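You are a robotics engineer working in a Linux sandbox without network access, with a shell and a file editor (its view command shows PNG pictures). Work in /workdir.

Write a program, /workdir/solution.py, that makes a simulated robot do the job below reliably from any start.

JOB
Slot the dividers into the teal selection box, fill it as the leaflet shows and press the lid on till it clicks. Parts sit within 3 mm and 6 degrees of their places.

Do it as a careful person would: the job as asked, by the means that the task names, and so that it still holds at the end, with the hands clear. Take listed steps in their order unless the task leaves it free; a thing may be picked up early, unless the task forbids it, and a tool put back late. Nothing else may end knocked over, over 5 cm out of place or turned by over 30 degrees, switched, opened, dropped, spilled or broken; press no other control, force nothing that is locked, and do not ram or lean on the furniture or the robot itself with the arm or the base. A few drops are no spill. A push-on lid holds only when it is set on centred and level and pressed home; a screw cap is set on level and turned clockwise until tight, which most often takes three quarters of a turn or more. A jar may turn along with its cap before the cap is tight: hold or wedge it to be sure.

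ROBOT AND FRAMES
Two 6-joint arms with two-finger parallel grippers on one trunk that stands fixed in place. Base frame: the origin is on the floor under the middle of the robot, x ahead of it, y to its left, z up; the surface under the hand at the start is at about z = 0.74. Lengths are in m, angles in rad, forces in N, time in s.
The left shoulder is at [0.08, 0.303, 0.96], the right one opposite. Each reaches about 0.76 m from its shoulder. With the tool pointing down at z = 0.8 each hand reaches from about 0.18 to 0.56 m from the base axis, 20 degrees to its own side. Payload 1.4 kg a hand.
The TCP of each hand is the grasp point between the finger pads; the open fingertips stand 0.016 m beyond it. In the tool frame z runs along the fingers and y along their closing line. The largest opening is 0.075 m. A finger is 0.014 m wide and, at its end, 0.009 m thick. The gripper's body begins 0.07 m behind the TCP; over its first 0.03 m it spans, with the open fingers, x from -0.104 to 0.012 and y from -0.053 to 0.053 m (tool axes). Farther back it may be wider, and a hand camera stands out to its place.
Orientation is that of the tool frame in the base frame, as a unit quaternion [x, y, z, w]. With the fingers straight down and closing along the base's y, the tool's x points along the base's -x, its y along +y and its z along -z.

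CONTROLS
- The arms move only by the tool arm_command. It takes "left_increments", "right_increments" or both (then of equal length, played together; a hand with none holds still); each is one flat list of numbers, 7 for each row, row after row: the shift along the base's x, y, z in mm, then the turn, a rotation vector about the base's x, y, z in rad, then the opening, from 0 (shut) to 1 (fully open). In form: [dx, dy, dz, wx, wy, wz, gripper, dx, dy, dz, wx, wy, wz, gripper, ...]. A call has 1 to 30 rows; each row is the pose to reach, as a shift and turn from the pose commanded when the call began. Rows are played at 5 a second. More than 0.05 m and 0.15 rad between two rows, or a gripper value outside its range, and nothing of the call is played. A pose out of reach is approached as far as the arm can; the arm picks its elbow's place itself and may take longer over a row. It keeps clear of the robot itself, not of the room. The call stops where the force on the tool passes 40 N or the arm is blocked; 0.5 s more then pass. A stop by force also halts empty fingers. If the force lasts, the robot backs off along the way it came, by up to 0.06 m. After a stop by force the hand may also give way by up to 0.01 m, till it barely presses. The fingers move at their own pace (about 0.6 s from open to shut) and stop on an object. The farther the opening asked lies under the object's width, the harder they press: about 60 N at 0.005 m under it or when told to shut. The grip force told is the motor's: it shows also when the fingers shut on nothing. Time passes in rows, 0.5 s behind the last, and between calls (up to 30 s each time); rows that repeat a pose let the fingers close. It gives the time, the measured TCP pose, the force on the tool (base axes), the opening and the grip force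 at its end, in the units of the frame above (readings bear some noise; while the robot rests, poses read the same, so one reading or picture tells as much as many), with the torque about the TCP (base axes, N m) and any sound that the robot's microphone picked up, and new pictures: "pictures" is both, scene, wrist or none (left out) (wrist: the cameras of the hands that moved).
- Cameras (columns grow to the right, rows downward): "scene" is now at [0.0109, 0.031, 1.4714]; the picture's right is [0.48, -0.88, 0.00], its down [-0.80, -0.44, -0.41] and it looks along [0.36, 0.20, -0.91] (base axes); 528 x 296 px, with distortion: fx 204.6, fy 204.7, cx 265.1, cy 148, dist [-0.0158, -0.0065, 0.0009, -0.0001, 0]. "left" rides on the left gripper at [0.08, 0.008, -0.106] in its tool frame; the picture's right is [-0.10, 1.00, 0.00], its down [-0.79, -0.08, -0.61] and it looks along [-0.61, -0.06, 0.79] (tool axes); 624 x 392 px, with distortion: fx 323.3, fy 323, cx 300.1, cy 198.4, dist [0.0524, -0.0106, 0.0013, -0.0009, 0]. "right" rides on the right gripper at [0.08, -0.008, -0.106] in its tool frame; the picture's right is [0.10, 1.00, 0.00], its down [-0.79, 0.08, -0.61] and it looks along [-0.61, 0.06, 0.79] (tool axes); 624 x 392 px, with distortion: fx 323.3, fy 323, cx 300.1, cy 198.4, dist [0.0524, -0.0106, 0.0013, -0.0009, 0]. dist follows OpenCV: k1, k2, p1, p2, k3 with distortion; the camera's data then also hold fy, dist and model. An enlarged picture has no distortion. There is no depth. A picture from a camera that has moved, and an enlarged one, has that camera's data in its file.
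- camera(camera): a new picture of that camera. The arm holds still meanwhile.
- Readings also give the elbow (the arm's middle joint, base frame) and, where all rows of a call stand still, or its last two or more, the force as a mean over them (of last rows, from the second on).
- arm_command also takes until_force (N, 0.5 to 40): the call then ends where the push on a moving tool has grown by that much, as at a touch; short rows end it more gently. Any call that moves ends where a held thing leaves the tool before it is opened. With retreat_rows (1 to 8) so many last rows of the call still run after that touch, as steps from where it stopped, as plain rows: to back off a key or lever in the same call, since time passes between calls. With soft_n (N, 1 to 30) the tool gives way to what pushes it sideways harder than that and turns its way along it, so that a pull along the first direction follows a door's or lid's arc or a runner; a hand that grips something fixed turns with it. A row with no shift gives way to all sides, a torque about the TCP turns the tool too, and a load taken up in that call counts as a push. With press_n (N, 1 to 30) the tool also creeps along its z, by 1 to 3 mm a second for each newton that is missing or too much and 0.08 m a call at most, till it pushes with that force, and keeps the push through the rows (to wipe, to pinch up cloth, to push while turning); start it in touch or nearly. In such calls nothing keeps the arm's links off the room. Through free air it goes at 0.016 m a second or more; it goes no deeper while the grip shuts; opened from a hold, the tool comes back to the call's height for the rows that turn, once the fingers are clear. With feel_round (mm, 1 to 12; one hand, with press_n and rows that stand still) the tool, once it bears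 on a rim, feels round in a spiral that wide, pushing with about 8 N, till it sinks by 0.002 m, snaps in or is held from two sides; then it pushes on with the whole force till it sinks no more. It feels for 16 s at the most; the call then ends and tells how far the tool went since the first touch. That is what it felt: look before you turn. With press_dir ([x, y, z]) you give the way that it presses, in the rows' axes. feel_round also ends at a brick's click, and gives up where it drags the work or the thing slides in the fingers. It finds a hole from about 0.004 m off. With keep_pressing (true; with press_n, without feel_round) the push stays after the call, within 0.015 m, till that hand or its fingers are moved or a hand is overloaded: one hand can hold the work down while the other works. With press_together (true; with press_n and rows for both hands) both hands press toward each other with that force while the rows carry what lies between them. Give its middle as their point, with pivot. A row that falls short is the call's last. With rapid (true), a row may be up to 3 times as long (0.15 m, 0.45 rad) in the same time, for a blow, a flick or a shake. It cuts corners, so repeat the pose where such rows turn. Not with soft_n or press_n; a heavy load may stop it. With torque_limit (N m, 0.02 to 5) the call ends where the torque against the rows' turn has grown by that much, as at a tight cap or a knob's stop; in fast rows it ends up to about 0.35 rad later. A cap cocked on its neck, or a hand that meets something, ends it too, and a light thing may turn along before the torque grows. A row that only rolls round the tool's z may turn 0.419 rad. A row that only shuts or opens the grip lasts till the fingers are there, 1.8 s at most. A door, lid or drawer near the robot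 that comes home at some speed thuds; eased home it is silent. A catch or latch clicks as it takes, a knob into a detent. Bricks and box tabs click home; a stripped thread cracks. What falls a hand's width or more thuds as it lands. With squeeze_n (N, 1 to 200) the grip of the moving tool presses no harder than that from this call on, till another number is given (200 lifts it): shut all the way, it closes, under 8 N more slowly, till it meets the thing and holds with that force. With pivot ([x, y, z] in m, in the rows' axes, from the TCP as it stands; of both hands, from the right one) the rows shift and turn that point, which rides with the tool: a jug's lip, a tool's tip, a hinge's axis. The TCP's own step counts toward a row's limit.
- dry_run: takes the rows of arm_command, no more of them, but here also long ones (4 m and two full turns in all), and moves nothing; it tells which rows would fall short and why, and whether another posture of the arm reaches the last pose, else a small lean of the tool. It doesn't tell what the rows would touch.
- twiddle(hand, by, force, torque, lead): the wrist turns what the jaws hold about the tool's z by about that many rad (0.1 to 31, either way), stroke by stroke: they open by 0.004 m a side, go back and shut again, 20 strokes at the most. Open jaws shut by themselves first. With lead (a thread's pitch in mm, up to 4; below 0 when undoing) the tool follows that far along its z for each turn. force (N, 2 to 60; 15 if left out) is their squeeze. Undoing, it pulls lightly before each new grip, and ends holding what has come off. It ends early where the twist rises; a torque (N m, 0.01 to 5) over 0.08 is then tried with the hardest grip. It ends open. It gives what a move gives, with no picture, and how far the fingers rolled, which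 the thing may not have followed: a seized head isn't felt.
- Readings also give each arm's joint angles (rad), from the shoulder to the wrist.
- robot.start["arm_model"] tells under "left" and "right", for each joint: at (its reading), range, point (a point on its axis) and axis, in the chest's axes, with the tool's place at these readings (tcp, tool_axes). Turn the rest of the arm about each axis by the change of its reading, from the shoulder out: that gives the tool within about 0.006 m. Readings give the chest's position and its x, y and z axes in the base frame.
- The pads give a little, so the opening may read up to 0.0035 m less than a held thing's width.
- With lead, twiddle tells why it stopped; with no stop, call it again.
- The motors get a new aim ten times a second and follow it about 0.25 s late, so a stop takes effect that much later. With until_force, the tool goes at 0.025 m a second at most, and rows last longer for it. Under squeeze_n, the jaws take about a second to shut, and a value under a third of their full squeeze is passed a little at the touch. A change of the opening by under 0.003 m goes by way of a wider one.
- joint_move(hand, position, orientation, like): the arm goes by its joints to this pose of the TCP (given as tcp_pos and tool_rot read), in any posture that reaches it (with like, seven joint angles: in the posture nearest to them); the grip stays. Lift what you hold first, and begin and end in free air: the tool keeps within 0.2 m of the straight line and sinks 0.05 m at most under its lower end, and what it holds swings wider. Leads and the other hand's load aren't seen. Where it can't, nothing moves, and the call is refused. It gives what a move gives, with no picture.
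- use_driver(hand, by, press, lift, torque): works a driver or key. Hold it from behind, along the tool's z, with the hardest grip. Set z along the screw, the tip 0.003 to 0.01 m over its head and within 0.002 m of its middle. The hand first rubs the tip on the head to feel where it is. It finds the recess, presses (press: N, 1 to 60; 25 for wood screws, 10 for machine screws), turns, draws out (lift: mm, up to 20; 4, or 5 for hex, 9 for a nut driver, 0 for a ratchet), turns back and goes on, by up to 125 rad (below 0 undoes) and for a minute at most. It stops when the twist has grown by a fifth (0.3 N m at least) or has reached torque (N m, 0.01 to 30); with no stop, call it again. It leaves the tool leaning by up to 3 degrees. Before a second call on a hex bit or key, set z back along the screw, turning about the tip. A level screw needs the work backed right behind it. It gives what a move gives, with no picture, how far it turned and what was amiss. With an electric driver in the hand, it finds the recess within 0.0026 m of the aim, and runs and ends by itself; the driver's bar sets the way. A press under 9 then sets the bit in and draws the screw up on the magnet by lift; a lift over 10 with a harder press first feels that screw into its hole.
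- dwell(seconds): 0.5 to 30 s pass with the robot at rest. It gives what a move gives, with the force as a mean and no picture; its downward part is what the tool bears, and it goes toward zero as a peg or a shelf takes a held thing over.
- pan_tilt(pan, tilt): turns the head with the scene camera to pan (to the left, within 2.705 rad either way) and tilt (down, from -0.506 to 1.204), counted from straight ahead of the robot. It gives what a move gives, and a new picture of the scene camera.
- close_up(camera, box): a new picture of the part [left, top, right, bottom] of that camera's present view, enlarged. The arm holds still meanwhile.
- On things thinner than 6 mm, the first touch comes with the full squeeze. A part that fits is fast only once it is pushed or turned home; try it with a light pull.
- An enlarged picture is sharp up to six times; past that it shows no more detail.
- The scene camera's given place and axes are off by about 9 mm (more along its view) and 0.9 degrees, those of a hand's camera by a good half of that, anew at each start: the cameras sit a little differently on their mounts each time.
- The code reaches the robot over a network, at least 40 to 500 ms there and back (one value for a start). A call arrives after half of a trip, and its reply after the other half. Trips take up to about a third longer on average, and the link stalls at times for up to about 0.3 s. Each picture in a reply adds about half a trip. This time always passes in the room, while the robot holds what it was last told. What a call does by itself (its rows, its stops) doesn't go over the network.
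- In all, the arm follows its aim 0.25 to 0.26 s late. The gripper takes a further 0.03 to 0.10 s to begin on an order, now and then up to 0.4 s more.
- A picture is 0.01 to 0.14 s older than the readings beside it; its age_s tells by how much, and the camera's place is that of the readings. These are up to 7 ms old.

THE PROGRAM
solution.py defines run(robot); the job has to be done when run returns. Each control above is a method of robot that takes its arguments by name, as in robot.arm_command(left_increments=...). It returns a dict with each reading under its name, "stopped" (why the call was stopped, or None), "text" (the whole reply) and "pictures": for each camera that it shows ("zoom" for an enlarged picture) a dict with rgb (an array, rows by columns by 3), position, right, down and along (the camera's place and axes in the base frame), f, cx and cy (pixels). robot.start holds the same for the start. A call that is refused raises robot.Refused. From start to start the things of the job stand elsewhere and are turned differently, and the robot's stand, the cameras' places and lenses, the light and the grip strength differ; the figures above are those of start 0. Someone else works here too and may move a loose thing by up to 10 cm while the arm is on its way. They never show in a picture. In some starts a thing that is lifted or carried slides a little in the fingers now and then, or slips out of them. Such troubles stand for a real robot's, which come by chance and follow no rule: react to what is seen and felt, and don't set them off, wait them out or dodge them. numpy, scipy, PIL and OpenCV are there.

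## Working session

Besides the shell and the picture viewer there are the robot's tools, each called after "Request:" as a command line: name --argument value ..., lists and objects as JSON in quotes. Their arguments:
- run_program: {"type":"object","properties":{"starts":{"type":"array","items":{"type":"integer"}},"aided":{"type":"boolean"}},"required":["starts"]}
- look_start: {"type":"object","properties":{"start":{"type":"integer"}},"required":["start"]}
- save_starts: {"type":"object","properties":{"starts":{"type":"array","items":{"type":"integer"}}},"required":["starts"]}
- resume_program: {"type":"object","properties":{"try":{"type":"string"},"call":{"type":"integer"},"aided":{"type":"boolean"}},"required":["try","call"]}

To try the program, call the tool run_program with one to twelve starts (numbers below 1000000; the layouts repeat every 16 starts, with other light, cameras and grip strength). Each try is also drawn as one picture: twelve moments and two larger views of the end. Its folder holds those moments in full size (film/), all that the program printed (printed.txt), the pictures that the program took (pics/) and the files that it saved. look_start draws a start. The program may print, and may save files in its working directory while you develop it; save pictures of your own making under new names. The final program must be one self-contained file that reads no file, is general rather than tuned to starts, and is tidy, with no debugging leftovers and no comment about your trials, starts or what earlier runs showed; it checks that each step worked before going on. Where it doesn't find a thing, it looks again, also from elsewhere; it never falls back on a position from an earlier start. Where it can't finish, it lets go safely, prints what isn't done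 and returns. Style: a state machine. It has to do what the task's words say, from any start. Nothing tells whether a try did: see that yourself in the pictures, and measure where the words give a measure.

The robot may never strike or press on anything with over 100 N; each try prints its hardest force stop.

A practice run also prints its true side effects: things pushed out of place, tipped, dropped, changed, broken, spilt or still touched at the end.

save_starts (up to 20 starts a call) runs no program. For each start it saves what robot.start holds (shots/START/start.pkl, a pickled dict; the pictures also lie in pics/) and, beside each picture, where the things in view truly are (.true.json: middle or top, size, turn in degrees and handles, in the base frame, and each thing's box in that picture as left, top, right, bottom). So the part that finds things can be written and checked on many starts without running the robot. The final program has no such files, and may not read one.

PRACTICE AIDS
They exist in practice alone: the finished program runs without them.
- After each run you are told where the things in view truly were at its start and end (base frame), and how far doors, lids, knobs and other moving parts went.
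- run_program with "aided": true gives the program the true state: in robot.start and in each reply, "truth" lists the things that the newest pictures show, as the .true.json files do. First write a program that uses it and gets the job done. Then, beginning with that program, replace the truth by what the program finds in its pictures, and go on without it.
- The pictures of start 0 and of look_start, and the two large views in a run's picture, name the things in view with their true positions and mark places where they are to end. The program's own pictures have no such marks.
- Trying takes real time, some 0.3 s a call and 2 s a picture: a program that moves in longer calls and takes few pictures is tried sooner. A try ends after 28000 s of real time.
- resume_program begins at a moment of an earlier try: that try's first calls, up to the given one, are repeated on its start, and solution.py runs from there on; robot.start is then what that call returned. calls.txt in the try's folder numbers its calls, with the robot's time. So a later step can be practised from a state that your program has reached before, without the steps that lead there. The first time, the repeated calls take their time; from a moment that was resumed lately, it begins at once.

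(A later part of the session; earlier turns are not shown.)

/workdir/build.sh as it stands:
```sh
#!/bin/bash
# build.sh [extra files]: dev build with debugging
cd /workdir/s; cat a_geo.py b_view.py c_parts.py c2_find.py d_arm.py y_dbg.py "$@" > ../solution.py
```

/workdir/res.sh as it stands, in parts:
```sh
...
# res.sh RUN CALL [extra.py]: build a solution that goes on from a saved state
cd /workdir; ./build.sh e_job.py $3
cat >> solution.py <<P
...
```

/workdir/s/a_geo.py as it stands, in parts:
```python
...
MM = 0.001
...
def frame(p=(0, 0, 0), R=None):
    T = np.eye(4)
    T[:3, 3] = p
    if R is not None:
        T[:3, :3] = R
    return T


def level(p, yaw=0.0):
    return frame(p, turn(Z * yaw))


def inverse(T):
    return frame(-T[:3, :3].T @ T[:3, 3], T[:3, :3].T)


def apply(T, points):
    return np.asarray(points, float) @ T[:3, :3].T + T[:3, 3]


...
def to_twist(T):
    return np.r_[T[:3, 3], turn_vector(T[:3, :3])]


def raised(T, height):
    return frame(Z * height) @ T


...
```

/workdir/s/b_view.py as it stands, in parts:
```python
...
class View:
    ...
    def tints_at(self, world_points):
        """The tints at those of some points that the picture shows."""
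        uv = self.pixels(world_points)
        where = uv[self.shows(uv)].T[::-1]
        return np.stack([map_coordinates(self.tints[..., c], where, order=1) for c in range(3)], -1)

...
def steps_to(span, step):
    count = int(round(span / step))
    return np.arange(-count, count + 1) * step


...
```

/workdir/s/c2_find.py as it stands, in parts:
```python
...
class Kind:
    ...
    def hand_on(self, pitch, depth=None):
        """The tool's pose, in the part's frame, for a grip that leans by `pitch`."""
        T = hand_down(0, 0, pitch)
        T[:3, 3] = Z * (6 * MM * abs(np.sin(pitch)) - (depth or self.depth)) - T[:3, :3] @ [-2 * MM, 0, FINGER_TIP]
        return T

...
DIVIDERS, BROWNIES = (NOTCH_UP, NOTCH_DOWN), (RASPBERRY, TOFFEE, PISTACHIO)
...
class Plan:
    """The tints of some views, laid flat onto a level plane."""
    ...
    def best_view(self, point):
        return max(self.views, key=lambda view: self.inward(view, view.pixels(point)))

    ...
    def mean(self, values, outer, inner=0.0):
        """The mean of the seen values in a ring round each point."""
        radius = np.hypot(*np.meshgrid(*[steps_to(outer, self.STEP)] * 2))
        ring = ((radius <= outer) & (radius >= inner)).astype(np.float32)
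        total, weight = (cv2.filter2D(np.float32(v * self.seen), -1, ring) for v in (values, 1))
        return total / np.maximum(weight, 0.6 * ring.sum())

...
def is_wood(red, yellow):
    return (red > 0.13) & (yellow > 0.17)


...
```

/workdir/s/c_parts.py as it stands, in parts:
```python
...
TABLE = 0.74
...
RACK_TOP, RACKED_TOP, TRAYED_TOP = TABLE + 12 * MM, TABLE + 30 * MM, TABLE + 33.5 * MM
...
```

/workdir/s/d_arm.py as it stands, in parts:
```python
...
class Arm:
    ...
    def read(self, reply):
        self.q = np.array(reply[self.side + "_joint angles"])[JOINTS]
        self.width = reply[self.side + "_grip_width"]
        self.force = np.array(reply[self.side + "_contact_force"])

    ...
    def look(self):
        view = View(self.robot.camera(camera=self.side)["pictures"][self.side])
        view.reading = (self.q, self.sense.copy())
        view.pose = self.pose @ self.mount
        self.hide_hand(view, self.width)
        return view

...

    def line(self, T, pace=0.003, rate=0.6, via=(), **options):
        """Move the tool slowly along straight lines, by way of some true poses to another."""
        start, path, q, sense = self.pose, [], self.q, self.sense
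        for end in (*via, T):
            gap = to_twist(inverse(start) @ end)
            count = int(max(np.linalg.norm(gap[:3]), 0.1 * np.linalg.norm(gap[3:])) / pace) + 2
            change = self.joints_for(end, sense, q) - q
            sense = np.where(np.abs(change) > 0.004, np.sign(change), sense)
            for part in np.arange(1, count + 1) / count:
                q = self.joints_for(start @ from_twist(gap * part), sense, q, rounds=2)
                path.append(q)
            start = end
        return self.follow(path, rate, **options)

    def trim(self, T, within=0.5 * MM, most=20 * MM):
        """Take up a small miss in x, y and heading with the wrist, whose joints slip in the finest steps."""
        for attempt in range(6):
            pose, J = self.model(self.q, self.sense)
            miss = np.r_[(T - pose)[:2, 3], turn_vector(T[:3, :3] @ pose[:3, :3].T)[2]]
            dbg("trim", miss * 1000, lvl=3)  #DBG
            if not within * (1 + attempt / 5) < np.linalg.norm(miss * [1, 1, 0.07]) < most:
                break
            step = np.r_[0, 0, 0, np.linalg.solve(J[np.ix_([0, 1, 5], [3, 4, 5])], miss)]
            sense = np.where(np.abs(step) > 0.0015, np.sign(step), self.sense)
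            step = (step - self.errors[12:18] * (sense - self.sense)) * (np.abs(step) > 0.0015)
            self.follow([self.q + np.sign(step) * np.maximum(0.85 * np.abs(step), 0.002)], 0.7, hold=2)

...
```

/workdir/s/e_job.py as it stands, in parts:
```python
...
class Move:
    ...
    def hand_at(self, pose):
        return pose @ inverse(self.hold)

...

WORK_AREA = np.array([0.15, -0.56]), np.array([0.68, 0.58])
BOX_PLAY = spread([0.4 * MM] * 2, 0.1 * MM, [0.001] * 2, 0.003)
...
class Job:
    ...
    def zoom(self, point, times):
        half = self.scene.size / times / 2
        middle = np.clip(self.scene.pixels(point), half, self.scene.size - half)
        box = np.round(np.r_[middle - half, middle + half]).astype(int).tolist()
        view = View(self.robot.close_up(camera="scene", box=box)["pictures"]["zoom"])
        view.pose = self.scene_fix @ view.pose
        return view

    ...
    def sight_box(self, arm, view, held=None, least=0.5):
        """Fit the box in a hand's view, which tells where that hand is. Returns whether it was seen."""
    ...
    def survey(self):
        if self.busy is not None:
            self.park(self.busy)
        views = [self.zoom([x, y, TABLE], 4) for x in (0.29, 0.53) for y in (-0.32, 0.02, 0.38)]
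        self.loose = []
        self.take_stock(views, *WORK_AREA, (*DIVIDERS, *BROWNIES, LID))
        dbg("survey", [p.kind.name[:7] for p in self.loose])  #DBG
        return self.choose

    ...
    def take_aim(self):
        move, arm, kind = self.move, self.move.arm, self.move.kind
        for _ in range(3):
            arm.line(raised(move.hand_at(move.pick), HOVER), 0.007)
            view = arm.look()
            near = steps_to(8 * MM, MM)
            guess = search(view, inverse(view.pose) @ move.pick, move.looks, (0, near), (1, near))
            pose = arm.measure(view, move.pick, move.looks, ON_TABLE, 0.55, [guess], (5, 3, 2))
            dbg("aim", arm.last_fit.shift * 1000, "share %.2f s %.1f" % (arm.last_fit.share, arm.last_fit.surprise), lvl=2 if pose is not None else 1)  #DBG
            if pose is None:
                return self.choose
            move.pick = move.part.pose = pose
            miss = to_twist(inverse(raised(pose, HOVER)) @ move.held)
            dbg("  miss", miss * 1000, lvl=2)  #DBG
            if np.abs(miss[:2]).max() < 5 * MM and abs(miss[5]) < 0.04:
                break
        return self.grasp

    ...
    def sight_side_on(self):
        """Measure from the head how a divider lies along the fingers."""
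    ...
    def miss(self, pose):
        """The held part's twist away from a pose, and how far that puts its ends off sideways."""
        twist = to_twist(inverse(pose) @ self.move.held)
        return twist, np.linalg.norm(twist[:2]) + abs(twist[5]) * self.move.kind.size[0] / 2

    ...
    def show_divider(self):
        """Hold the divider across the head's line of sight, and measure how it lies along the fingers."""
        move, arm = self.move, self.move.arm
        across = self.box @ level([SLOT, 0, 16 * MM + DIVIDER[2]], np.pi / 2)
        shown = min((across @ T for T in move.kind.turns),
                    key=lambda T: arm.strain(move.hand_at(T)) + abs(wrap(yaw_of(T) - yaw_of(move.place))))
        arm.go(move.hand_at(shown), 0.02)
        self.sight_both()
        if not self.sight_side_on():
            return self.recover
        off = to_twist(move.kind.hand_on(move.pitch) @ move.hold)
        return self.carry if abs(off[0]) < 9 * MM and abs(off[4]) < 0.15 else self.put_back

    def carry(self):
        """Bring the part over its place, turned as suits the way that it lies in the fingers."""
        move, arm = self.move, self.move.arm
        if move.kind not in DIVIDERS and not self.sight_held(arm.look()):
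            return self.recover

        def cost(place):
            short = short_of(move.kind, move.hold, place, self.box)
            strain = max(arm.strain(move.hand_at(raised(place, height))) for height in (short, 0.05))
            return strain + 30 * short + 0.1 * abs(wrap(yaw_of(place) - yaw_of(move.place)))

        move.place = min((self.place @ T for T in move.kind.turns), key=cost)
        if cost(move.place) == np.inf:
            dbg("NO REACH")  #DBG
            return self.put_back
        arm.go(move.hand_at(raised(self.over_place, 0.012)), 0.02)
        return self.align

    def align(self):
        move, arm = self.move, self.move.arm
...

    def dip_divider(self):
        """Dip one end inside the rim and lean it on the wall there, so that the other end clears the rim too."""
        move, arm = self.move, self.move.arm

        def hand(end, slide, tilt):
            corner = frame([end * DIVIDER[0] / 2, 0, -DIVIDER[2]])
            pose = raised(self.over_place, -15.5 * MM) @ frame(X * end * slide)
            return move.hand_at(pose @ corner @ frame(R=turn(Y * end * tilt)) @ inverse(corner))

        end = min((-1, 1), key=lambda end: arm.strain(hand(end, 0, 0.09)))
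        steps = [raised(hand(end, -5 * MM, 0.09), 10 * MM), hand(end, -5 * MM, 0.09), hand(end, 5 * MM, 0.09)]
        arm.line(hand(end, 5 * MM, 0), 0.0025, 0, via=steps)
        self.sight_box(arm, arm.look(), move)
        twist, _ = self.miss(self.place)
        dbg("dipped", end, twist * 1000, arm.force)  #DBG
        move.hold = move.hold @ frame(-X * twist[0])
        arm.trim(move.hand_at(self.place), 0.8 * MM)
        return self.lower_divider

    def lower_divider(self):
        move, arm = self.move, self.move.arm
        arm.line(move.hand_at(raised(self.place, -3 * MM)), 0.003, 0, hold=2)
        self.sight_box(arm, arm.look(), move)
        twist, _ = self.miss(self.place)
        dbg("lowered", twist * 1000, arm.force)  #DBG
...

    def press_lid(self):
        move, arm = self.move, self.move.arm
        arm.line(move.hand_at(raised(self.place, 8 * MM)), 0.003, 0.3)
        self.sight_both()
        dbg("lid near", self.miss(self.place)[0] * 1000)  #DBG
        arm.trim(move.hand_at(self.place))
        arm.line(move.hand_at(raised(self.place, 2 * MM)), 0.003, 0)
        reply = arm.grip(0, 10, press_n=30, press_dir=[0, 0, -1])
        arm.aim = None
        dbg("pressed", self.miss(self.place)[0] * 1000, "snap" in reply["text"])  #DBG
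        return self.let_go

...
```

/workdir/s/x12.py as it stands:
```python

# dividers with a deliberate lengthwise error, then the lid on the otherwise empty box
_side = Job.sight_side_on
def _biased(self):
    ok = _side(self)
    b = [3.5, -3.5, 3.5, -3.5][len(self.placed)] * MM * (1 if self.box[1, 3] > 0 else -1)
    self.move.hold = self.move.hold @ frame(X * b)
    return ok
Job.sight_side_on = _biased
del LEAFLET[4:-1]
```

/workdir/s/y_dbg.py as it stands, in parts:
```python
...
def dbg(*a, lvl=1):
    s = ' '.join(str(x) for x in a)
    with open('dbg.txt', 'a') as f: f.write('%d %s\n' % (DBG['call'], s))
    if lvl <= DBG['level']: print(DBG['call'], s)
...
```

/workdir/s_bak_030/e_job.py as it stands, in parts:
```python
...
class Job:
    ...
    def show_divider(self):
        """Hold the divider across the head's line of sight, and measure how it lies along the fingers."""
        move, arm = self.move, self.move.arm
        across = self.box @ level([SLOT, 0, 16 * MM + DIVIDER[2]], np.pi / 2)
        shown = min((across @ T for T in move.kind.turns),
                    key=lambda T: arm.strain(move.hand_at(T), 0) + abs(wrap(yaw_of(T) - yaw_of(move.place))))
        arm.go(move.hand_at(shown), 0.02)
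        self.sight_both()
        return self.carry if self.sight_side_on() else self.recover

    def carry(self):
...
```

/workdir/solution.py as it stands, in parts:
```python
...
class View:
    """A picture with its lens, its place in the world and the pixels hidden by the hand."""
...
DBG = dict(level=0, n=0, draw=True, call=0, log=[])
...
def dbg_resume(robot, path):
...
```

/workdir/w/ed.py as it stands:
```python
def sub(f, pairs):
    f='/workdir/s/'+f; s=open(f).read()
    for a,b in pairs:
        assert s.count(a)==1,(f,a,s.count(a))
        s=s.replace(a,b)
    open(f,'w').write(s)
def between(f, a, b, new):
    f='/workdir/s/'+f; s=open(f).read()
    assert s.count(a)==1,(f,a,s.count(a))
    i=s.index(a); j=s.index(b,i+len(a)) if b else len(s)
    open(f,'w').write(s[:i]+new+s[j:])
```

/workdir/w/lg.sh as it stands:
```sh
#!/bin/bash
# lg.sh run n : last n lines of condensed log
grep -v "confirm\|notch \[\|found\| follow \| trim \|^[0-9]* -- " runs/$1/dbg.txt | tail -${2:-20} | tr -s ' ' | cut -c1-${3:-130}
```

```bash
cd /workdir; F='confirm\|notch \[\|found\| follow \| trim \|^[0-9]* -- \| box right\|held \[\|head box\|  miss\| cal '; echo 43; grep -v "$F" runs/032_start43/dbg.txt | tr -s ' ' | cut -c1-110 | sed -n 4,42p; echo 48; w/lg.sh 032_start48 22 100
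```

```text
43
38 survey ['lid', 'notch-u', 'notch-u', 'notch-d', 'notch-d']
38 == 0 notch-up divider right [ 338.6 -307.4 770.8] yaw 102>89 pitch 0.0
42 aim [-0.6 -1. 0.3 -1.2 1.3 -0.7] share 0.83 s 0.3
45 last look [ 0.2 -0.8 0.1 -0. -0.7 0.5] share 0.80
46 grasp off [ 0.2 -0. 0.7 0. 3. -0. ] width 2.1 50.9
50 side on [ 0.4 0.1 -1.6 -1.8 3. 0.1] share 1.00 n 64
53 align [-1.2 -0.1 -0.5 -4.4 2.3 -1.7]
59 align [-0.2 1.8 -0.6 1.9 -3.2 3.3]
61 align [ 0.1 -0.3 -0.6 -8.3 -2.2 0.6]
63 dipped -1 [-2.5 -2.4 29.5 -9.1 -8.9 -0.8] [-8.6 -7.5 0.6]
67 lowered [ 0.5 -0.6 -0.2 -2.8 1.8 1.6] [ 0.9 -0.2 3.8]
72 placed notch-u [26. 0.] world [0.4 2.1] 0.3 deg share 0.56
72 == 1 notch-up divider right [ 306.3 -314.1 770.7] yaw 102>89 pitch 0.0
76 aim [-0.4 0.4 -0.2 0.7 0.8 1.5] share 0.94 s 0.2
79 last look [-0. -0.8 -0.1 -0. -0. -0.3] share 0.71
80 grasp off [ 0.1 -0. 1.7 -0. 8.3 -0. ] width 1.9 51.7
84 side on [ 1.6 0.2 -3. -1.3 3.4 -0.2] share 1.00 n 65
87 align [-0. 0.2 1.3 -4.2 0.1 -2.9]
89 dipped -1 [-3.7 -0.3 33.4 -5.5 1.7 -2.9] [-6.4 -6.6 2.6]
91 lowered [ 0.8 -0.5 19.4 -7.2 1. -1.2] [-2.2 0. 14.2]
91 RECOVER 1.8 [382.2 -88. 799.6]
97 side on [ -6. 0.1 -2.5 -1.6 242.7 0.4] share 1.00 n 69
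101 == 1 notch-up divider right [ 309.8 -316.8 770.6] yaw 102>89 pitch 0.0
106 aim [-0. -0.2 0. -0.1 -0. 3.5] share 0.23 s 0.1
106 == 1 notch-up divider right [ 309.8 -316.8 770.6] yaw 102>89 pitch 0.0
110 aim [ -0. 0.4 0.1 0.2 0.4 -31.3] share 0.12 s 0.6
110 == 1 notch-up divider right [ 309.8 -316.8 770.6] yaw 102>89 pitch 0.0
114 aim [ -0. 0.1 0. -0. 0.2 -17. ] share 0.19 s 0.3
114 == 1 notch-up divider right [ 309.8 -316.8 770.6] yaw 102>89 pitch 0.0
118 aim [ 0.1 1.7 -0.1 1.3 -0. 1.8] share 0.23 s 0.5
118 == 1 notch-up divider right [ 309.8 -316.8 770.6] yaw 102>89 pitch 0.0
122 aim [ 0. 0.2 -0. 0.1 0. 0.9] share 0.23 s 0.1
122 == 1 notch-up divider right [ 309.8 -316.8 770.6] yaw 102>89 pitch 0.0
126 aim [ 0. 0.3 -0. 0.3 -0. 1. ] share 0.23 s 0.1
126 == 1 notch-up divider right [ 309.8 -316.8 770.6] yaw 102>89 pitch 0.0
130 aim [ 0.2 1.8 -0.2 1.4 -0. 1.7] share 0.23 s 0.5
130 == 1 notch-up divider right [ 309.8 -316.8 770.6] yaw 102>89 pitch 0.0
134 aim [ 0.2 2.7 -0.3 2. -0. -1.6] share 0.23 s 0.7
134 == 1 notch-up divider right [ 309.8 -316.8 770.6] yaw 102>89 pitch 0.0
48
6 scene box [-0.4 -2.8 2.9 -4.9 8. 4.4] share 0.84
18 mount left [-2.3 -5.7 0.5 1.4 -9.1 5.9] share 0.90
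18 cal left [ 11.8 -7.4 -2.8 -6.7 -46.9 73.6] share 0.87 s 2.0
18 cal left [ 3.3 -0.3 3.2 -13.8 -9.9 3.5] share 0.87 s 1.8
18 cal left [-1.2 -1.2 0.1 1.8 1.7 0.1] share 0.87 s 1.0
18 cal left [ 0.6 -0.6 0.2 3.6 1.5 7.3] share 1.00 s 1.4
18 cal left [-1.9 0.8 0.6 0.5 1.5 -2. ] share 0.81 s 1.5
18 cal left [ 2.2 -0.9 0.3 -1.5 -6.6 0.8] share 0.83 s 1.3
31 mount right [-3.5 1.6 -5.5 0.3 0.3 -1.6] share 1.00
31 cal right [ 3.3 17.4 1.6 43. -6.9 -7.4] share 0.83 s 1.0
31 cal right [ 0.4 -1. 2.1 8.3 -4.2 0.1] share 0.88 s 1.1
31 cal right [-0.7 0. -0.9 -3.4 0.9 -2.4] share 0.86 s 0.8
31 cal right [ 0.5 1.7 0.4 -1.7 -5.7 -4.1] share 0.75 s 1.2
31 cal right [-0.7 -1.1 -0.7 6.3 -2.1 -1. ] share 0.92 s 1.7
31 cal right [ 1.2 -0.6 -0.5 -4.3 -4.6 0.5] share 0.89 s 1.3
38 survey ['lid']
38 no plan for notch-up divider 0
44 survey ['lid']
44 no plan for notch-up divider 0
50 survey ['lid']
50 no plan for notch-up divider 0
```

```bash
cd /workdir; for s in 40 41 42 46 47; do echo $s; grep "== [0-3]\|dipped\|lowered\|side on\|drawn\|HALT\|NO REACH" runs/032_start$s/dbg.txt | tr -s ' ' | cut -c1-82 | uniq -f1 | awk '/==/{printf "%s #%s ", $1,$3; next}{print}' | head -16; done
```

```text
40
38 #0 47 drawn 30.021089463886042 [27. -0.1 0.4] [-5.6 0.7 0.8]
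48 drawn 30.021089463886042 [32. -0.2 0.2] [-6. -2.1 2.6]
50 #0 63 side on [ 0.7 0.2 -0.5 -0.3 8.6 0. ] share 1.00 n 56
70 dipped -1 [-3.6 -0.7 27.6 0.4 -3.2 1.5] [-4.8 -7.9 0.6]
72 lowered [ 0.2 -1.2 -0.8 -4.5 2. -1.6] [1.2 1.6 4. ]
77 #1 89 side on [ 1.6 0.5 -4.8 2.5 9. 0.1] share 1.00 n 58
98 dipped -1 [ -2.8 -0.4 32.3 -0.3 -12.1 -2.4] [-3.4 -6.5 2.6]
100 lowered [ 1.3 -0.7 20.1 -12.6 -6.4 -4.5] [-1.5 -2.2 14.5]
106 side on [ -4.5 0.3 -2.1 -0.1 284.2 2.6] share 1.00 n 64
110 #1 124 side on [-7.3 -0.4 4.3 -4.2 34.8 0.1] share 0.98 n 40
132 dipped -1 [ 2.1 -2. 30.9 -7.8 -34.8 2. ] [-3. -7.1 0. ]
136 lowered [ 1.7 -0.2 1.3 -0.1 -6.6 2.2] [-2.5 -6.4 1.9]
141 #2 154 side on [ 2.2 0.3 -2.5 0.1 1.8 -0. ] share 1.00 n 57
163 dipped -1 [-4.2 0.8 29. 3.7 -2.5 -4.3] [-5.2 -5. 0.6]
166 lowered [ 0.4 0. 0.5 4.4 -0.4 -0.4] [-0.7 -0.1 4.1]
171 #3 185 side on [-0.2 0.3 -2.8 0.5 -2.8 -0.2] share 1.00 n 59
41
38 #0 50 side on [ 4. 0.2 -3.3 -2. 8.5 0.1] share 0.97 n 65
61 dipped -1 [ -0.2 -2.7 32.8 -11.2 -19.3 6.9] [-8.3 -8. 1.5]
66 lowered [ 2.5 -0.9 15.6 -4.1 -21.6 -1.6] [-5.1 -4.3 10.1]
72 side on [ 1.3 -0.2 2. -5.5 -239.9 0.7] share 1.00 n 61
76 #0 89 side on [ 2.2 0.1 -2.4 -1.6 13.6 0.2] share 1.00 n 66
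97 dipped -1 [-4. -1.2 29. -6.3 1.1 5.7] [-8.6 -8.3 -0.1]
100 lowered [ 0.8 -0.2 0.8 -5.2 0. 1.3] [ 0.1 -1.4 4.3]
105 #1 117 side on [-4.6 -0.3 3.7 -4.9 13.2 0.1] share 1.00 n 56
124 dipped -1 [-5.4 -2.1 32.4 -4.7 0.1 -3.5] [-6.7 -8. 1.6]
128 lowered [ -0.5 0.3 16.6 -15.3 12.2 7.6] [-1. 1. 12.1]
134 side on [ -6.1 -0.1 0.4 -2.3 236.2 0.2] share 0.98 n 63
138 #1 42
38 #0 50 side on [ 0.5 0.1 -0.6 0.8 11.7 0.3] share 0.99 n 67
65 dipped -1 [ 1.2 -1.5 32.1 -12.9 -30.6 13.6] [-8.6 -7.5 0.1]
69 lowered [ 2.5 -0.3 0.4 -5.6 -6.1 -0.2] [-7.8 -7.3 1.6]
74 #1 87 side on [ 0.1 0.1 -0.7 2.3 16.6 0.1] share 0.91 n 59
95 dipped -1 [-5. -2.3 31.7 -3.9 -6. 2.1] [-7.1 -9.8 0.3]
102 lowered [ 1.5 -0.2 0.5 -2. -4.5 -2.5] [1.1 1.4 4.9]
107 #2 118 side on [-1.3 -0. 0.7 -1.3 13. 0.1] share 0.93 n 63
126 dipped -1 [ 2.2 4.1 31.6 18.4 -32.2 -6.3] [-7.1 -9.5 0. ]
132 lowered [ 3.5 0.8 18.7 -4.2 -43.7 -2.6] [-9. -7.8 7.1]
138 side on [ -3.1 0.1 -0.2 -1.1 -169.1 -1. ] share 0.93 n 62
142 #2 157 side on [-10.5 -0.3 6. -1.6 6.9 0.2] share 1.00 n 57
165 dipped -1 [-4.2 2.2 33. 5.7 -9.4 6.3] [-7.8 -9.3 2.7]
173 lowered [-0. 1.2 21.7 13.5 5.7 17.7] [ 0.6 0. 12.5]
179 side on [ -6.1 -0.1 2.6 -2.1 187.9 1.5] share 0.89 n 51
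183 #2 46
38 #0 51 side on [ 2.7 0.2 -2.3 -0.6 4.9 -0.2] share 1.00 n 64
56 dipped -1 [-4.7 -0.5 28.4 -2.3 -6.3 -1. ] [-7.4 -6.4 0.4]
58 lowered [ 0. -0.3 -0.3 -0.9 -1. -0.6] [ 0.8 -0.5 5.3]
63 #1 74 side on [ 2.8 0.2 -2.3 1.2 2.6 0.1] share 1.00 n 64
84 dipped -1 [ 2.2 -0.9 27.4 -3.5 -30.8 4.8] [-6. -3.9 0.2]
87 lowered [ 0.3 0.1 -0. -6.5 -0.5 -2. ] [-1.1 -0.1 4.9]
92 #2 105 side on [ 1.1 -0.1 -1.4 -0.7 -2.5 -0.2] share 0.98 n 60
112 dipped -1 [-4.3 -0.3 28.1 -4.4 0.6 0.7] [-9.7 -4.3 0.3]
114 lowered [ 0.1 0.1 0.2 -1.2 0.2 -1.5] [0.9 0.7 5.7]
119 #3 132 side on [ 1.2 -0.1 -1.4 -0.5 3. -0.4] share 0.98 n 60
147 dipped -1 [-4.3 -0.4 31.9 4.8 1.1 -2.7] [-8.1 -2.2 3.2]
149 lowered [ 0.8 -0. 19.5 2. 5.8 -2.7] [ 0.8 0.2 15. ]
155 side on [ -4.3 0. 0.2 -2.4 240.3 1. ] share 1.00 n 69
159 #3 173 side on [-7.8 0.4 5.2 1.2 15.3 0.3] share 1.00 n 57
182 dipped -1 [-2.4 0.1 34.1 11.6 -9.2 -2.7] [-7.3 -3.1 3.8]
184 lowered [-0.2 0.3 15. 5.1 -2.2 -1.3] [-0.3 -1.4 12.6]
47
38 #0 52 #0 64 side on [-1.7 -0. -1.4 4.3 -5.2 -0.2] share 1.00 n 69
72 dipped -1 [ 2.1 -0.1 26.9 -6.7 -19. -8.7] [-7.6 3.6 0.4]
74 lowered [ 0.6 0.5 -0.1 0.1 -2.3 -4.9] [-0.9 1.3 6.6]
79 #1 94 side on [ 5.1 0.2 -3.3 1.5 2.6 -0. ] share 0.97 n 67
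105 dipped -1 [-4.2 -2.1 30.5 -2.5 -3.6 -1.7] [-6.6 -8.9 0.2]
109 lowered [ 0.6 -0. 0.3 -1.7 -3.9 -1.4] [ 0.5 -0.9 3.9]
114 #2 128 side on [ 7.2 0.2 -2.7 2.3 -2.3 0. ] share 0.96 n 66
132 #2 
```

```bash
cd /workdir; cat > w/hv.py <<'E'
import sys,pickle,json,glob; sys.path.insert(0,'/workdir')
from solution import *
import solution
DBG['draw']=False
def pic(f):
    p=json.load(open(f[:-4]+'.json')); p['rgb']=cv2.imread(f)[...,::-1].copy(); return p
def load(p):
    class R:
        def dwell(s,**k): return pickle.load(open('/workdir/shots/0/start.pkl','rb'))
    return dbg_resume(R(),p)
def survey_views(run):
    j=load(sorted(glob.glob(f'/workdir/runs/{run}/state*.pkl'))[0]); V=[]
    for f in sorted(glob.glob(f'/workdir/runs/{run}/pics/*_zoom.png'))[1:7]:
        v=View(pic(f)); v.pose=j.scene_fix@v.pose; V.append(v)
    return j,V
E
grep "^38 " runs/032_start48/dbg.txt | grep "confirm\|notch" | tr -s ' ' | cut -c1-100 | head -24; ls runs/032_start48/pics | grep zoom.png | head -8 | tr '\n' ' '
```

```text
38 confirm [ 226.7 -213.1 770. ] [ 227.9 -224.3 770. ] share 0.17 n 10
38 confirm [ 228.3 -191.2 770. ] [ 216.5 -189.2 770. ] share 0.30 n 16
38 confirm [ 229.8 -169.3 770. ] [ 225.2 -177.3 769.9] share 0.21 n 12
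38 confirm [ 231.4 -147.3 770. ] [ 227.6 -144. 770. ] share 0.10 n 6
38 confirm [ 233. -125.4 770. ] [ 226.9 -125. 769.9] share 0.12 n 7
38 confirm [ 234.5 -103.4 770. ] [224.5 -96.5 769.8] share 0.38 n 22
38 confirm [236.1 -81.5 770. ] [228.9 -70.4 770. ] share 0.25 n 15
38 confirm [ 297.2 -152. 770. ] [ 283.8 -153.5 769.8] share 1.00 n 50
38 confirm [ 275.3 -150.5 770. ] [ 283.7 -153.5 770. ] share 1.00 n 50
38 confirm [ 253.4 -148.9 770. ] [ 250.8 -151.2 770. ] share 1.00 n 50
38 confirm [ 231.4 -147.3 770. ] [ 217.8 -148.7 769.9] share 1.00 n 50
38 confirm [ 209.5 -145.7 770. ] [ 217.8 -148.6 770. ] share 1.00 n 50
38 confirm [ 187.5 -144.2 770. ] [ 184.8 -146.6 770. ] share 1.00 n 50
38 confirm [ 165.6 -142.6 770. ] [ 175.5 -155.2 769.8] share 0.24 n 5
38 confirm [ 414. -191. 773.5] [ 416.9 -192.5 772.9] share 1.00 n 32
38 confirm [ 416.9 -192.5 772.9] [ 416.2 -192. 773.9] share 1.00 n 90
38 confirm [352.5 580. 773.5] [342. 569.5 773.5] share 0.00 n 0
38 no plan for notch-up divider 0
007_zoom.png 042_zoom.png 043_zoom.png 044_zoom.png 045_zoom.png 046_zoom.png 047_zoom.png 048_zoom.png 
```

```bash
cd /workdir; cat > w/t11.py <<'E'
from hv import *
j,V=survey_views('032_start48')
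plan=Plan(V,TRAYED_TOP,*WORK_AREA)
for p in ([.2837,-.1535,.77],[.2178,-.1487,.77]):
    pose=level(p,np.radians(86)); view=plan.best_view(pose[:3,3])
    beside = view.tints_at(apply(pose, [[x, y, -0.018] for x in steps_to(0.036, 0.006) for y in steps_to(0.018, 0.006)]))
    top = apply(pose, steps_to(40 * MM, 0.5 * MM)[:, None] * X); t=view.tints_at(top)
    print(V.index(view),len(t),len(top),np.round(np.median(t,0)*100),np.mean(is_wood(*beside.T[:2])), np.round(np.percentile(beside[:,:2],[25,50,75],axis=0).ravel()*100))
cv2.imwrite('/workdir/w/a.png',np.hstack([V[0].rgb[...,::-1],V[1].rgb[...,::-1]]))
E
cd w; python3 t11.py
```

```text
0 148 161 [ -1.  -0. 532.] 0.42857142857142855 [ 0.  1.  9. 12. 21. 29.]
0 148 161 [ -1.  -1. 532.] 0.75 [14. 19. 19. 28. 20. 31.][ WARN:0@1.604] global loadsave.cpp:1063 imwrite_ Unsupported depth image for selected encoder is fallbacked to CV_8U.
```

View /workdir/w/a.png

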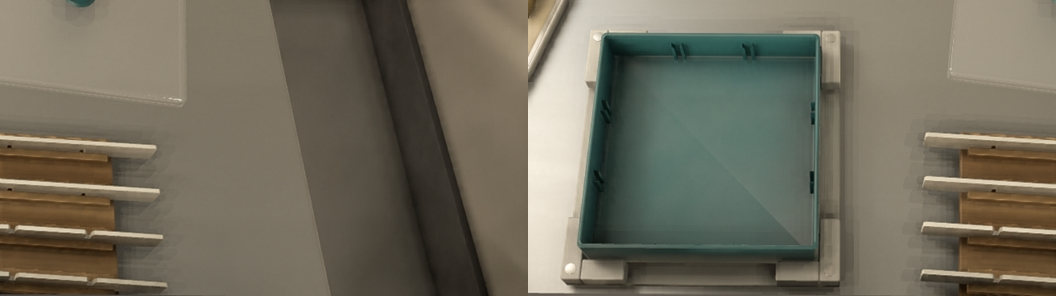

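```bash
cd /workdir; python3 - <<'E'
import sys,re; sys.path.insert(0,'/workdir/w')
from ed import *
old=open('s_bak_030/d_arm.py').read()
between('d_arm.py','    def line(','    def trim(',old[old.index('    def line('):old.index('    def trim(')])
between('e_job.py','    def dip_divider(','    def press_lid(','''    def dip_divider(self):
        """Lower the divider's foot inside the rim. Where an end lands on the rim, feel along for the way in."""
        move, arm = self.move, self.move.arm
        dipped = raised(self.over_place, -18 * MM)
        for slide in np.array([0, 3.5, -3.5, 7, -7]) * MM:
            arm.line(move.hand_at(dipped @ frame(X * slide)), 0.002, 0, hold=2)
            twist, _ = self.miss(dipped)
            dbg("dipped", slide * 1000, twist * 1000, arm.force)  #DBG
            if twist[2] < 3.5 * MM:
                if slide:
                    move.hold = move.hold @ frame(-X * twist[0])
                    arm.trim(move.hand_at(dipped), 0.8 * MM)
                return self.lower_divider
        return self.recover

    def lower_divider(self):
        move, arm = self.move, self.move.arm
        arm.line(move.hand_at(raised(self.place, -3 * MM)), 0.003, 0, hold=2)
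        self.sight_box(arm, arm.look(), move)
        twist, _ = self.miss(self.place)
        dbg("lowered", twist * 1000, arm.force)  #DBG
        return self.let_go if twist[2] < (12 if self.tries["recover"] else 4) * MM else self.recover

''')
sub('e_job.py',[('''        if not self.sight_side_on():
            return self.recover
        off = to_twist(move.kind.hand_on(move.pitch) @ move.hold)
        return self.carry if abs(off[0]) < 9 * MM and abs(off[4]) < 0.15 else self.put_back
''','''        return self.carry if self.sight_side_on() else self.recover
'''),
('''        views = [self.zoom([x, y, TABLE], 4) for x in (0.29, 0.53) for y in (-0.32, 0.02, 0.38)]
''','''        shift = np.array([30, 70, 0]) * MM * (0, 1, -1)[self.tries["survey"] % 3]
        views = [self.zoom(shift + [x, y, TABLE], 4) for x in (0.28, 0.5) for y in (-0.35, -0.11, 0.13, 0.39)]
'''),
('np.array([0.15, -0.56])','np.array([0.13, -0.56])'),
('''            if pose is None:
                return self.choose
''','''            if pose is None:
                self.loose.remove(move.part)
                return self.back_off
'''),
('''            dbg("NO REACH")  #DBG
            return self.put_back
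''','''            dbg("NO REACH")  #DBG
            if move.kind not in DIVIDERS:
                return self.put_back
            # The box's floor will turn a divider level that hangs askew in the fingers.
            move.hold = frame(move.hold[:3, 3], inverse(move.kind.hand_on(move.pitch))[:3, :3])
'''),
('''        move.place = min((self.place @ T for T in move.kind.turns), key=cost)
        if cost(move.place) == np.inf:
''','''        best = min((self.place @ T for T in move.kind.turns), key=cost)
        if cost(best) < np.inf:
            move.place = best
        else:
'''),
])
E
./build.sh e_job.py x12.py; python3 w/lint.py | head -1
```

```text
undefined set()
```

Request:
run_program --starts '[40,41,42,43,47,48]'

```text
start 40: the program ran to its end; ended at 341 s after 196 calls; force stops 0; side effects: sel divider1 is still touched; picture: runs/033_start40/film.png
truly, at the start (base frame, m): cream divider middle [0.209, -0.256, 0.759], turned -89.0 degrees; cream divider middle [0.242, -0.255, 0.759], turned -89.0 degrees; cream divider middle [0.275, -0.255, 0.759], turned -89.0 degrees; cream divider middle [0.308, -0.254, 0.759], turned -89.0 degrees; raspberry brownie middle [0.325, 0.152, 0.759], turned -92.0 degrees; toffee brownie middle [0.349, 0.277, 0.759], turned 94.0 degrees; toffee brownie middle [0.413, 0.287, 0.759], turned -94.0 degrees; toffee brownie middle [0.504, 0.29, 0.759], turned 147.0 degrees; toffee brownie middle [0.483, 0.21, 0.759], turned -92.0 degrees; pistachio blondie middle [0.308, 0.219, 0.759], turned 3.0 degrees; pistachio blondie middle [0.407, 0.216, 0.759], turned -94.0 degrees; pistachio blondie middle [0.409, 0.131, 0.759], turned 13.0 degrees; pistachio blondie middle [0.477, 0.139,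 0.759], turned -92.0 degrees; clear lid middle [0.461, -0.258, 0.756], turned -86.0 degrees; pink tip cover middle [0.246, 0.51, 0.761], turned -90.0 degrees; orange tip cover middle [0.309, 0.51, 0.761], turned -90.0 degrees
truly, at the end (base frame, m): cream divider middle [0.24, -0.255, 0.759], turned -88.0 degrees; cream divider middle [0.32, -0.01, 0.793], turned -90.0 degrees; cream divider middle [0.306, -0.254, 0.759], turned -88.0 degrees; cream divider middle [0.339, -0.253, 0.759], turned -88.0 degrees; raspberry brownie middle [0.325, 0.152, 0.759], turned -92.0 degrees; toffee brownie middle [0.349, 0.277, 0.759], turned 94.0 degrees; toffee brownie middle [0.413, 0.287, 0.759], turned -94.0 degrees; toffee brownie middle [0.504, 0.29, 0.759], turned 147.0 degrees; toffee brownie middle [0.483, 0.21, 0.759], turned -92.0 degrees; pistachio blondie middle [0.308, 0.219, 0.759], turned 3.0 degrees; pistachio blondie middle [0.407, 0.216, 0.759], turned -94.0 degrees; pistachio blondie middle [0.409, 0.131, 0.759], turned 13.0 degrees; pistachio blondie middle [0.477, 0.139, 0.759], turned -92.0 degrees; clear lid middle [0.461, -0.258, 0.756], turned -86.0 degrees; teal selection box middle [0.291, -0.014, 0.765], turned -90.0 degrees; brownie tray middle [0.407, 0.216, 0.745], turned -95.0 degrees
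Not done: notch-up divider, notch-up divider, notch-down divider, notch-down divider, lid

start 41: the program ran to its end; ended at 499 s after 255 calls; force stops 0; side effects: sel divider2 is still touched; picture: runs/033_start41/film.png
truly, at the start (base frame, m): 
truly, at the end (base frame, m): cream divider middle [0.417, -0.013, 0.761], turned -90.0 degrees; cream divider middle [0.364, -0.014, 0.761], turned -90.0 degrees; cream divider middle [0.397, 0.012, 0.78], turned 179.0 degrees; cream divider middle [0.382, -0.309, 0.759], turned -112.0 degrees; raspberry brownie middle [0.339, 0.259, 0.759], turned -114.0 degrees; toffee brownie middle [0.404, 0.386, 0.759], turned -121.0 degrees; toffee brownie middle [0.472, 0.351, 0.759], turned -116.0 degrees; toffee brownie middle [0.525, 0.319, 0.759], turned -133.0 degrees; toffee brownie middle [0.507, 0.253, 0.759], turned -114.0 degrees; pistachio blondie middle [0.372, 0.322, 0.759], turned -121.0 degrees; pistachio blondie middle [0.439, 0.288, 0.759], turned -116.0 degrees; pistachio blondie middle [0.415, 0.215, 0.759], turned 149.0 degrees; pistachio blondie middle [0.475, 0.19, 0.759], turned -114.0 degrees; clear lid middle [0.545, -0.271, 0.756], turned -107.0 degrees; teal selection box middle [0.39, -0.014, 0.765], turned -90.0 degrees; brownie tray middle [0.439, 0.288, 0.745], turned -117.0 degrees
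Not done: notch-down divider, notch-down divider, lid

start 42: the program ran to its end; ended at 424 s after 229 calls; force stops 0; side effects: sel divider0 is still touched; picture: runs/033_start42/film.png
truly, at the start (base frame, m): cream divider middle [0.29, -0.237, 0.759], turned -94.0 degrees; cream divider middle [0.323, -0.239, 0.759], turned -94.0 degrees; cream divider middle [0.356, -0.241, 0.759], turned -94.0 degrees; cream divider middle [0.389, -0.244, 0.759], turned -94.0 degrees; raspberry brownie middle [0.391, 0.245, 0.759], turned -73.0 degrees; toffee brownie middle [0.322, 0.392, 0.759], turned -74.0 degrees; toffee brownie middle [0.394, 0.418, 0.759], turned -69.0 degrees; toffee brownie middle [0.483, 0.446, 0.759], turned 51.0 degrees; toffee brownie middle [0.497, 0.372, 0.759], turned -58.0 degrees; pistachio blondie middle [0.346, 0.325, 0.759], turned -74.0 degrees; pistachio blondie middle [0.418, 0.351, 0.759], turned -69.0 degrees; pistachio blondie middle [0.442, 0.284, 0.759], turned -72.0 degrees; pistachio blondie middle [0.513, 0.309, 0.759], turned -67.0 degrees; clear lid middle [0.515, -0.195, 0.756], turned -89.0 degrees; brownie tray middle [0.418, 0.351, 0.745], turned -70.0 degrees; teal selection box middle [0.39, 0.035, 0.765], turned -90.0 degrees
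truly, at the end (base frame, m): cream divider middle [0.369, 0.041, 0.793], turned -90.0 degrees; cream divider middle [0.418, 0.036, 0.761], turned -90.0 degrees; cream divider middle [0.361, -0.242, 0.759], turned -94.0 degrees; cream divider middle [0.394, -0.244, 0.759], turned -94.0 degrees; raspberry brownie middle [0.391, 0.245, 0.759], turned -73.0 degrees; toffee brownie middle [0.322, 0.392, 0.759], turned -74.0 degrees; toffee brownie middle [0.394, 0.418, 0.759], turned -69.0 degrees; toffee brownie middle [0.483, 0.446, 0.759], turned 51.0 degrees; toffee brownie middle [0.497, 0.372, 0.759], turned -58.0 degrees; pistachio blondie middle [0.346, 0.325, 0.759], turned -74.0 degrees; pistachio blondie middle [0.418, 0.351, 0.759], turned -69.0 degrees; pistachio blondie middle [0.442, 0.284, 0.759], turned -72.0 degrees; pistachio blondie middle [0.513, 0.309, 0.759], turned -67.0 degrees; clear lid middle [0.515, -0.195, 0.756], turned -89.0 degrees; teal selection box middle [0.391, 0.036, 0.765], turned -90.0 degrees; divider rack middle [0.345, -0.24, 0.748], turned -94.0 degrees
Not done: notch-up divider, notch-down divider, notch-down divider, lid

start 43: the program ran to its end; ended at 299 s after 160 calls; force stops 0; side effects: sel divider1 is still touched; picture: runs/033_start43/film.png
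truly, at the start (base frame, m): cream divider middle [0.293, -0.303, 0.759], turned -77.0 degrees; cream divider middle [0.325, -0.296, 0.759], turned -77.0 degrees; cream divider middle [0.358, -0.288, 0.759], turned -77.0 degrees; cream divider middle [0.39, -0.281, 0.759], turned -77.0 degrees; raspberry brownie middle [0.39, 0.164, 0.759], turned -85.0 degrees; toffee brownie middle [0.386, 0.306, 0.759], turned -92.0 degrees; toffee brownie middle [0.449, 0.298, 0.759], turned -20.0 degrees; toffee brownie middle [0.537, 0.324, 0.759], turned -151.0 degrees; toffee brownie middle [0.522, 0.237, 0.759], turned 169.0 degrees; pistachio blondie middle [0.388, 0.235, 0.759], turned -92.0 degrees; pistachio blondie middle [0.464, 0.237, 0.759], turned -87.0 degrees; pistachio blondie middle [0.475, 0.159, 0.759], turned -92.0 degrees; pistachio blondie middle [0.542, 0.169, 0.759], turned -85.0 degrees; clear lid middle [0.518, -0.321, 0.756], turned -89.0 degrees; pink tip cover middle [0.346, 0.46, 0.761], turned -90.0 degrees; white screw ring middle [0.346, 0.52, 0.753], turned -90.0 degrees
truly, at the end (base frame, m): cream divider middle [0.294, -0.302, 0.759], turned -77.0 degrees; cream divider middle [0.423, -0.061, 0.793], turned -90.0 degrees; cream divider middle [0.359, -0.288, 0.759], turned -77.0 degrees; cream divider middle [0.391, -0.281, 0.759], turned -77.0 degrees; raspberry brownie middle [0.39, 0.164, 0.759], turned -85.0 degrees; toffee brownie middle [0.386, 0.306, 0.759], turned -92.0 degrees; toffee brownie middle [0.449, 0.298, 0.759], turned -20.0 degrees; toffee brownie middle [0.537, 0.324, 0.759], turned -151.0 degrees; toffee brownie middle [0.522, 0.237, 0.759], turned 169.0 degrees; pistachio blondie middle [0.388, 0.235, 0.759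], turned -92.0 degrees; pistachio blondie middle [0.464, 0.237, 0.759], turned -87.0 degrees; pistachio blondie middle [0.475, 0.159, 0.759], turned -92.0 degrees; pistachio blondie middle [0.542, 0.169, 0.759], turned -85.0 degrees; clear lid middle [0.518, -0.321, 0.756], turned -89.0 degrees; teal selection box middle [0.39, -0.065, 0.765], turned -90.0 degrees; divider rack middle [0.342, -0.292, 0.748], turned -78.0 degrees
Not done: notch-up divider, notch-up divider, notch-down divider, notch-down divider, lid

start 47: the program ran to its end; ended at 785 s after 350 calls; force stops 0; side effects: sel divider2 is still touched; picture: runs/033_start47/film.png
truly, at the start (base frame, m): 
truly, at the end (base frame, m): cream divider middle [0.417, 0.086, 0.761], turned -90.0 degrees; cream divider middle [0.364, 0.086, 0.761], turned -90.0 degrees; cream divider middle [0.395, 0.064, 0.792], turned 180.0 degrees; cream divider middle [0.391, 0.113, 0.761], turned -180.0 degrees; raspberry brownie middle [0.43, 0.294, 0.759], turned -67.0 degrees; toffee brownie middle [0.381, 0.427, 0.759], turned -74.0 degrees; toffee brownie middle [0.452, 0.454, 0.759], turned -69.0 degrees; toffee brownie middle [0.542, 0.489, 0.759], turned 37.0 degrees; toffee brownie middle [0.548, 0.414, 0.759], turned -67.0 degrees; pistachio blondie middle [0.406, 0.361, 0.759], turned -74.0 degrees; pistachio blondie middle [0.477, 0.387, 0.759], turned -69.0 degrees; pistachio blondie middle [0.502, 0.321, 0.759], turned -72.0 degrees; pistachio blondie middle [0.573, 0.347, 0.759], turned -67.0 degrees; clear lid middle [0.526, -0.116, 0.756], turned 166.0 degrees; teal selection box middle [0.391, 0.086, 0.765], turned -90.0 degrees; divider rack middle [0.324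, -0.135, 0.748], turned -92.0 degrees
Not done: notch-down divider, lid

start 48: the program ran to its end; ended at 207 s after 105 calls; force stops 0; side effects: none; picture: runs/033_start48/film.png
truly, at the start (base frame, m): 
truly, at the end (base frame, m): cream divider middle [0.236, -0.146, 0.759], turned -94.0 degrees; cream divider middle [0.315, 0.085, 0.761], turned -90.0 degrees; cream divider middle [0.303, -0.15, 0.759], turned -94.0 degrees; cream divider middle [0.335, -0.153, 0.759], turned -94.0 degrees; raspberry brownie middle [0.295, 0.283, 0.759], turned -38.0 degrees; toffee brownie middle [0.324, 0.431, 0.759], turned -112.0 degrees; toffee brownie middle [0.397, 0.408, 0.759], turned -107.0 degrees; toffee brownie middle [0.469, 0.385, 0.759], turned -110.0 degrees; toffee brownie middle [0.448, 0.317, 0.759], turned -105.0 degrees; pistachio blondie middle [0.297, 0.353, 0.759], turned -85.0 degrees; pistachio blondie middle [0.375, 0.34, 0.759], turned -107.0 degrees; pistachio blondie middle [0.354, 0.273, 0.759], turned -110.0 degrees; pistachio blondie middle [0.426, 0.25, 0.759], turned -105.0 degrees; clear lid middle [0.432, -0.188, 0.756], turned -7.0 degrees; orange tip cover middle [0.309, 0.61, 0.761], turned -90.0 degrees; pink tip cover middle [0.246, 0.61, 0.761], turned -90.0 degrees
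Not done: notch-up divider, notch-down divider, notch-down divider, lid
```

```bash
cd /workdir; for s in 43 41 48; do echo $s; grep "== [0-3]\|dipped\|lowered\|side on\|drawn\|HALT\|NO REACH\|no plan" runs/033_start$s/dbg.txt | tr -s ' ' | cut -c1-82 | uniq -f1 | awk '/==/{printf "%s #%s ", $1,$3; next}{print}' | head -17; done
```

```text
43
40 #0 51 side on [ 0.8 0.1 -1.7 -2. 1.3 0.2] share 1.00 n 64
64 dipped 0.0 [-0.4 0.6 9.1 -1. -0.9 -0.8] [-3.7 -3.2 6.5]
65 dipped 3.5 [ 4.8 -3.3 8.8 -11.3 -7.6 -2.8] [-6. -6.3 3.4]
66 dipped -3.5 [ 3.7 -4.2 8.1 -24.3 -24.1 5.4] [8.1 7.6 2.5]
67 dipped 7.0 [ 7.4 -6.1 8.1 -24.8 -10.6 -2.7] [-6.1 -6.2 2.8]
68 dipped -7.0 [ 3.9 -6.7 6.6 -27.3 -43.1 5.6] [7.5 7.8 1.9]
74 side on [ 2.6 0. -0.7 0.3 -7.8 0.2] share 1.00 n 66
78 dipped 0.0 [-0.2 0.4 8.8 1.9 -1.3 0.3] [0. 0. 6.5]
79 dipped 3.5 [ 4. -4. 8.7 -9.8 -7.8 -1. ] [-7.2 -6.7 2.5]
80 dipped -3.5 [ 2.2 -4.6 7.4 -24.6 -22. 2.9] [3.9 5.1 1.4]
81 dipped 7.0 [ 7.5 -5.1 8.2 -17.7 -11.4 -3. ] [-8.5 -8.7 2.1]
82 dipped -7.0 [ 4.8 -6.4 6.1 -30.7 -40. 1. ] [7.7 7.5 2. ]
88 side on [ 3.4 0.1 -1.8 0. -41.6 -0.3] share 1.00 n 66
95 dipped 0.0 [-0.2 -0.1 7.9 1.4 -1.8 -0.5] [ 0.7 -0.8 6.4]
96 dipped 3.5 [ 6.2 -5. 7.2 -10.6 -11.3 -0.4] [-7.9 -7.2 3.3]
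97 dipped -3.5 [ 3.1 -6.7 6.8 -29.6 -24.3 3.4] [4.6 6.9 2. ]
98 dipped 7.0 [ 9.8 -5.7 7.2 -12.7 -12.7 -0.4] [-4.2 -5.7 2.5]
41
40 #0 51 side on [ 3. 0. -1.6 -3.1 10.6 0.2] share 1.00 n 67
70 dipped 0.0 [-2.4 1.6 -1.2 8.3 7.3 -0.8] [-3.6 -2.1 2.4]
72 lowered [-1.3 -0.2 -0.2 -2.8 4.4 -0.2] [-0.8 -1.9 4.8]
77 #1 89 side on [ 3.3 0.2 -3.4 -1.1 7.6 0.1] share 1.00 n 65
96 dipped 0.0 [-0.2 0.1 8.8 -3.9 3.4 0.7] [-0.1 0.4 5.8]
97 dipped 3.5 [ 4.2 -0.5 3.4 -7.4 -2.6 -0.9] [-5.6 -8.4 2.4]
99 lowered [ 0.7 0.4 -0.5 -5.3 -4.6 -0.1] [0. 0.3 4.9]
104 #2 116 side on [ 2.9 0.2 -3.2 -1. 10.1 0.3] share 1.00 n 68
124 dipped 0.0 [ 0.6 0.1 6.4 4.4 -2.5 1.6] [1.9 1.6 7.2]
125 dipped 3.5 [ 1.7 1.8 6. 3.4 -6.5 8. ] [-9.8 -7.2 2.9]
126 dipped -3.5 [ 2.2 2.8 7.2 17.9 -17.8 0. ] [8.5 7. 2.3]
127 dipped 7.0 [ 9.4 2.3 5.8 8.1 -13.6 11. ] [-10.5 -7.5 2.1]
128 dipped -7.0 [ 1.7 6.9 5.5 30.1 -31.6 -3.9] [10.5 7. 0.7]
134 side on [ 4. -0.1 0.4 -1.4 -13.7 0.2] share 1.00 n 68
143 dipped 0.0 [ 1.7 1.9 7. 4.2 -8.3 -1.2] [-0.1 0.2 6.5]
144 dipped 3.5 [ 4.1 2.6 6.6 6.3 -11.2 -0.2] [-10.3 -6.7 3.4]
145 dipped -3.5 [ 3.4 4.3 7.7 17.7 -24.4 2. ] [7.9 5.2 1.2]
48
40 #0 50 drawn 43.999999999999986 [40.4 -3. 0.4] [-6.6 -4.3 0.7]
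51 drawn 43.999999999999986 [44.1 -2.5 0.5] [-7.9 -3.5 2.4]
53 #0 66 side on [-0.4 0.1 -1.1 -1.4 6.6 0.5] share 0.97 n 57
77 dipped 0.0 [-1.6 -1. 6.7 -6.8 5. -2.4] [2.7 4.7 7.5]
78 dipped 3.5 [ 4.1 -1. 1.6 -5.6 -2.9 0.3] [ -4.9 -10.5 0.5]
82 lowered [-0.4 -0.2 -0.4 -3.3 -2.9 -0.9] [1.5 0.2 5.6]
87 no plan for notch-up divider 1
```

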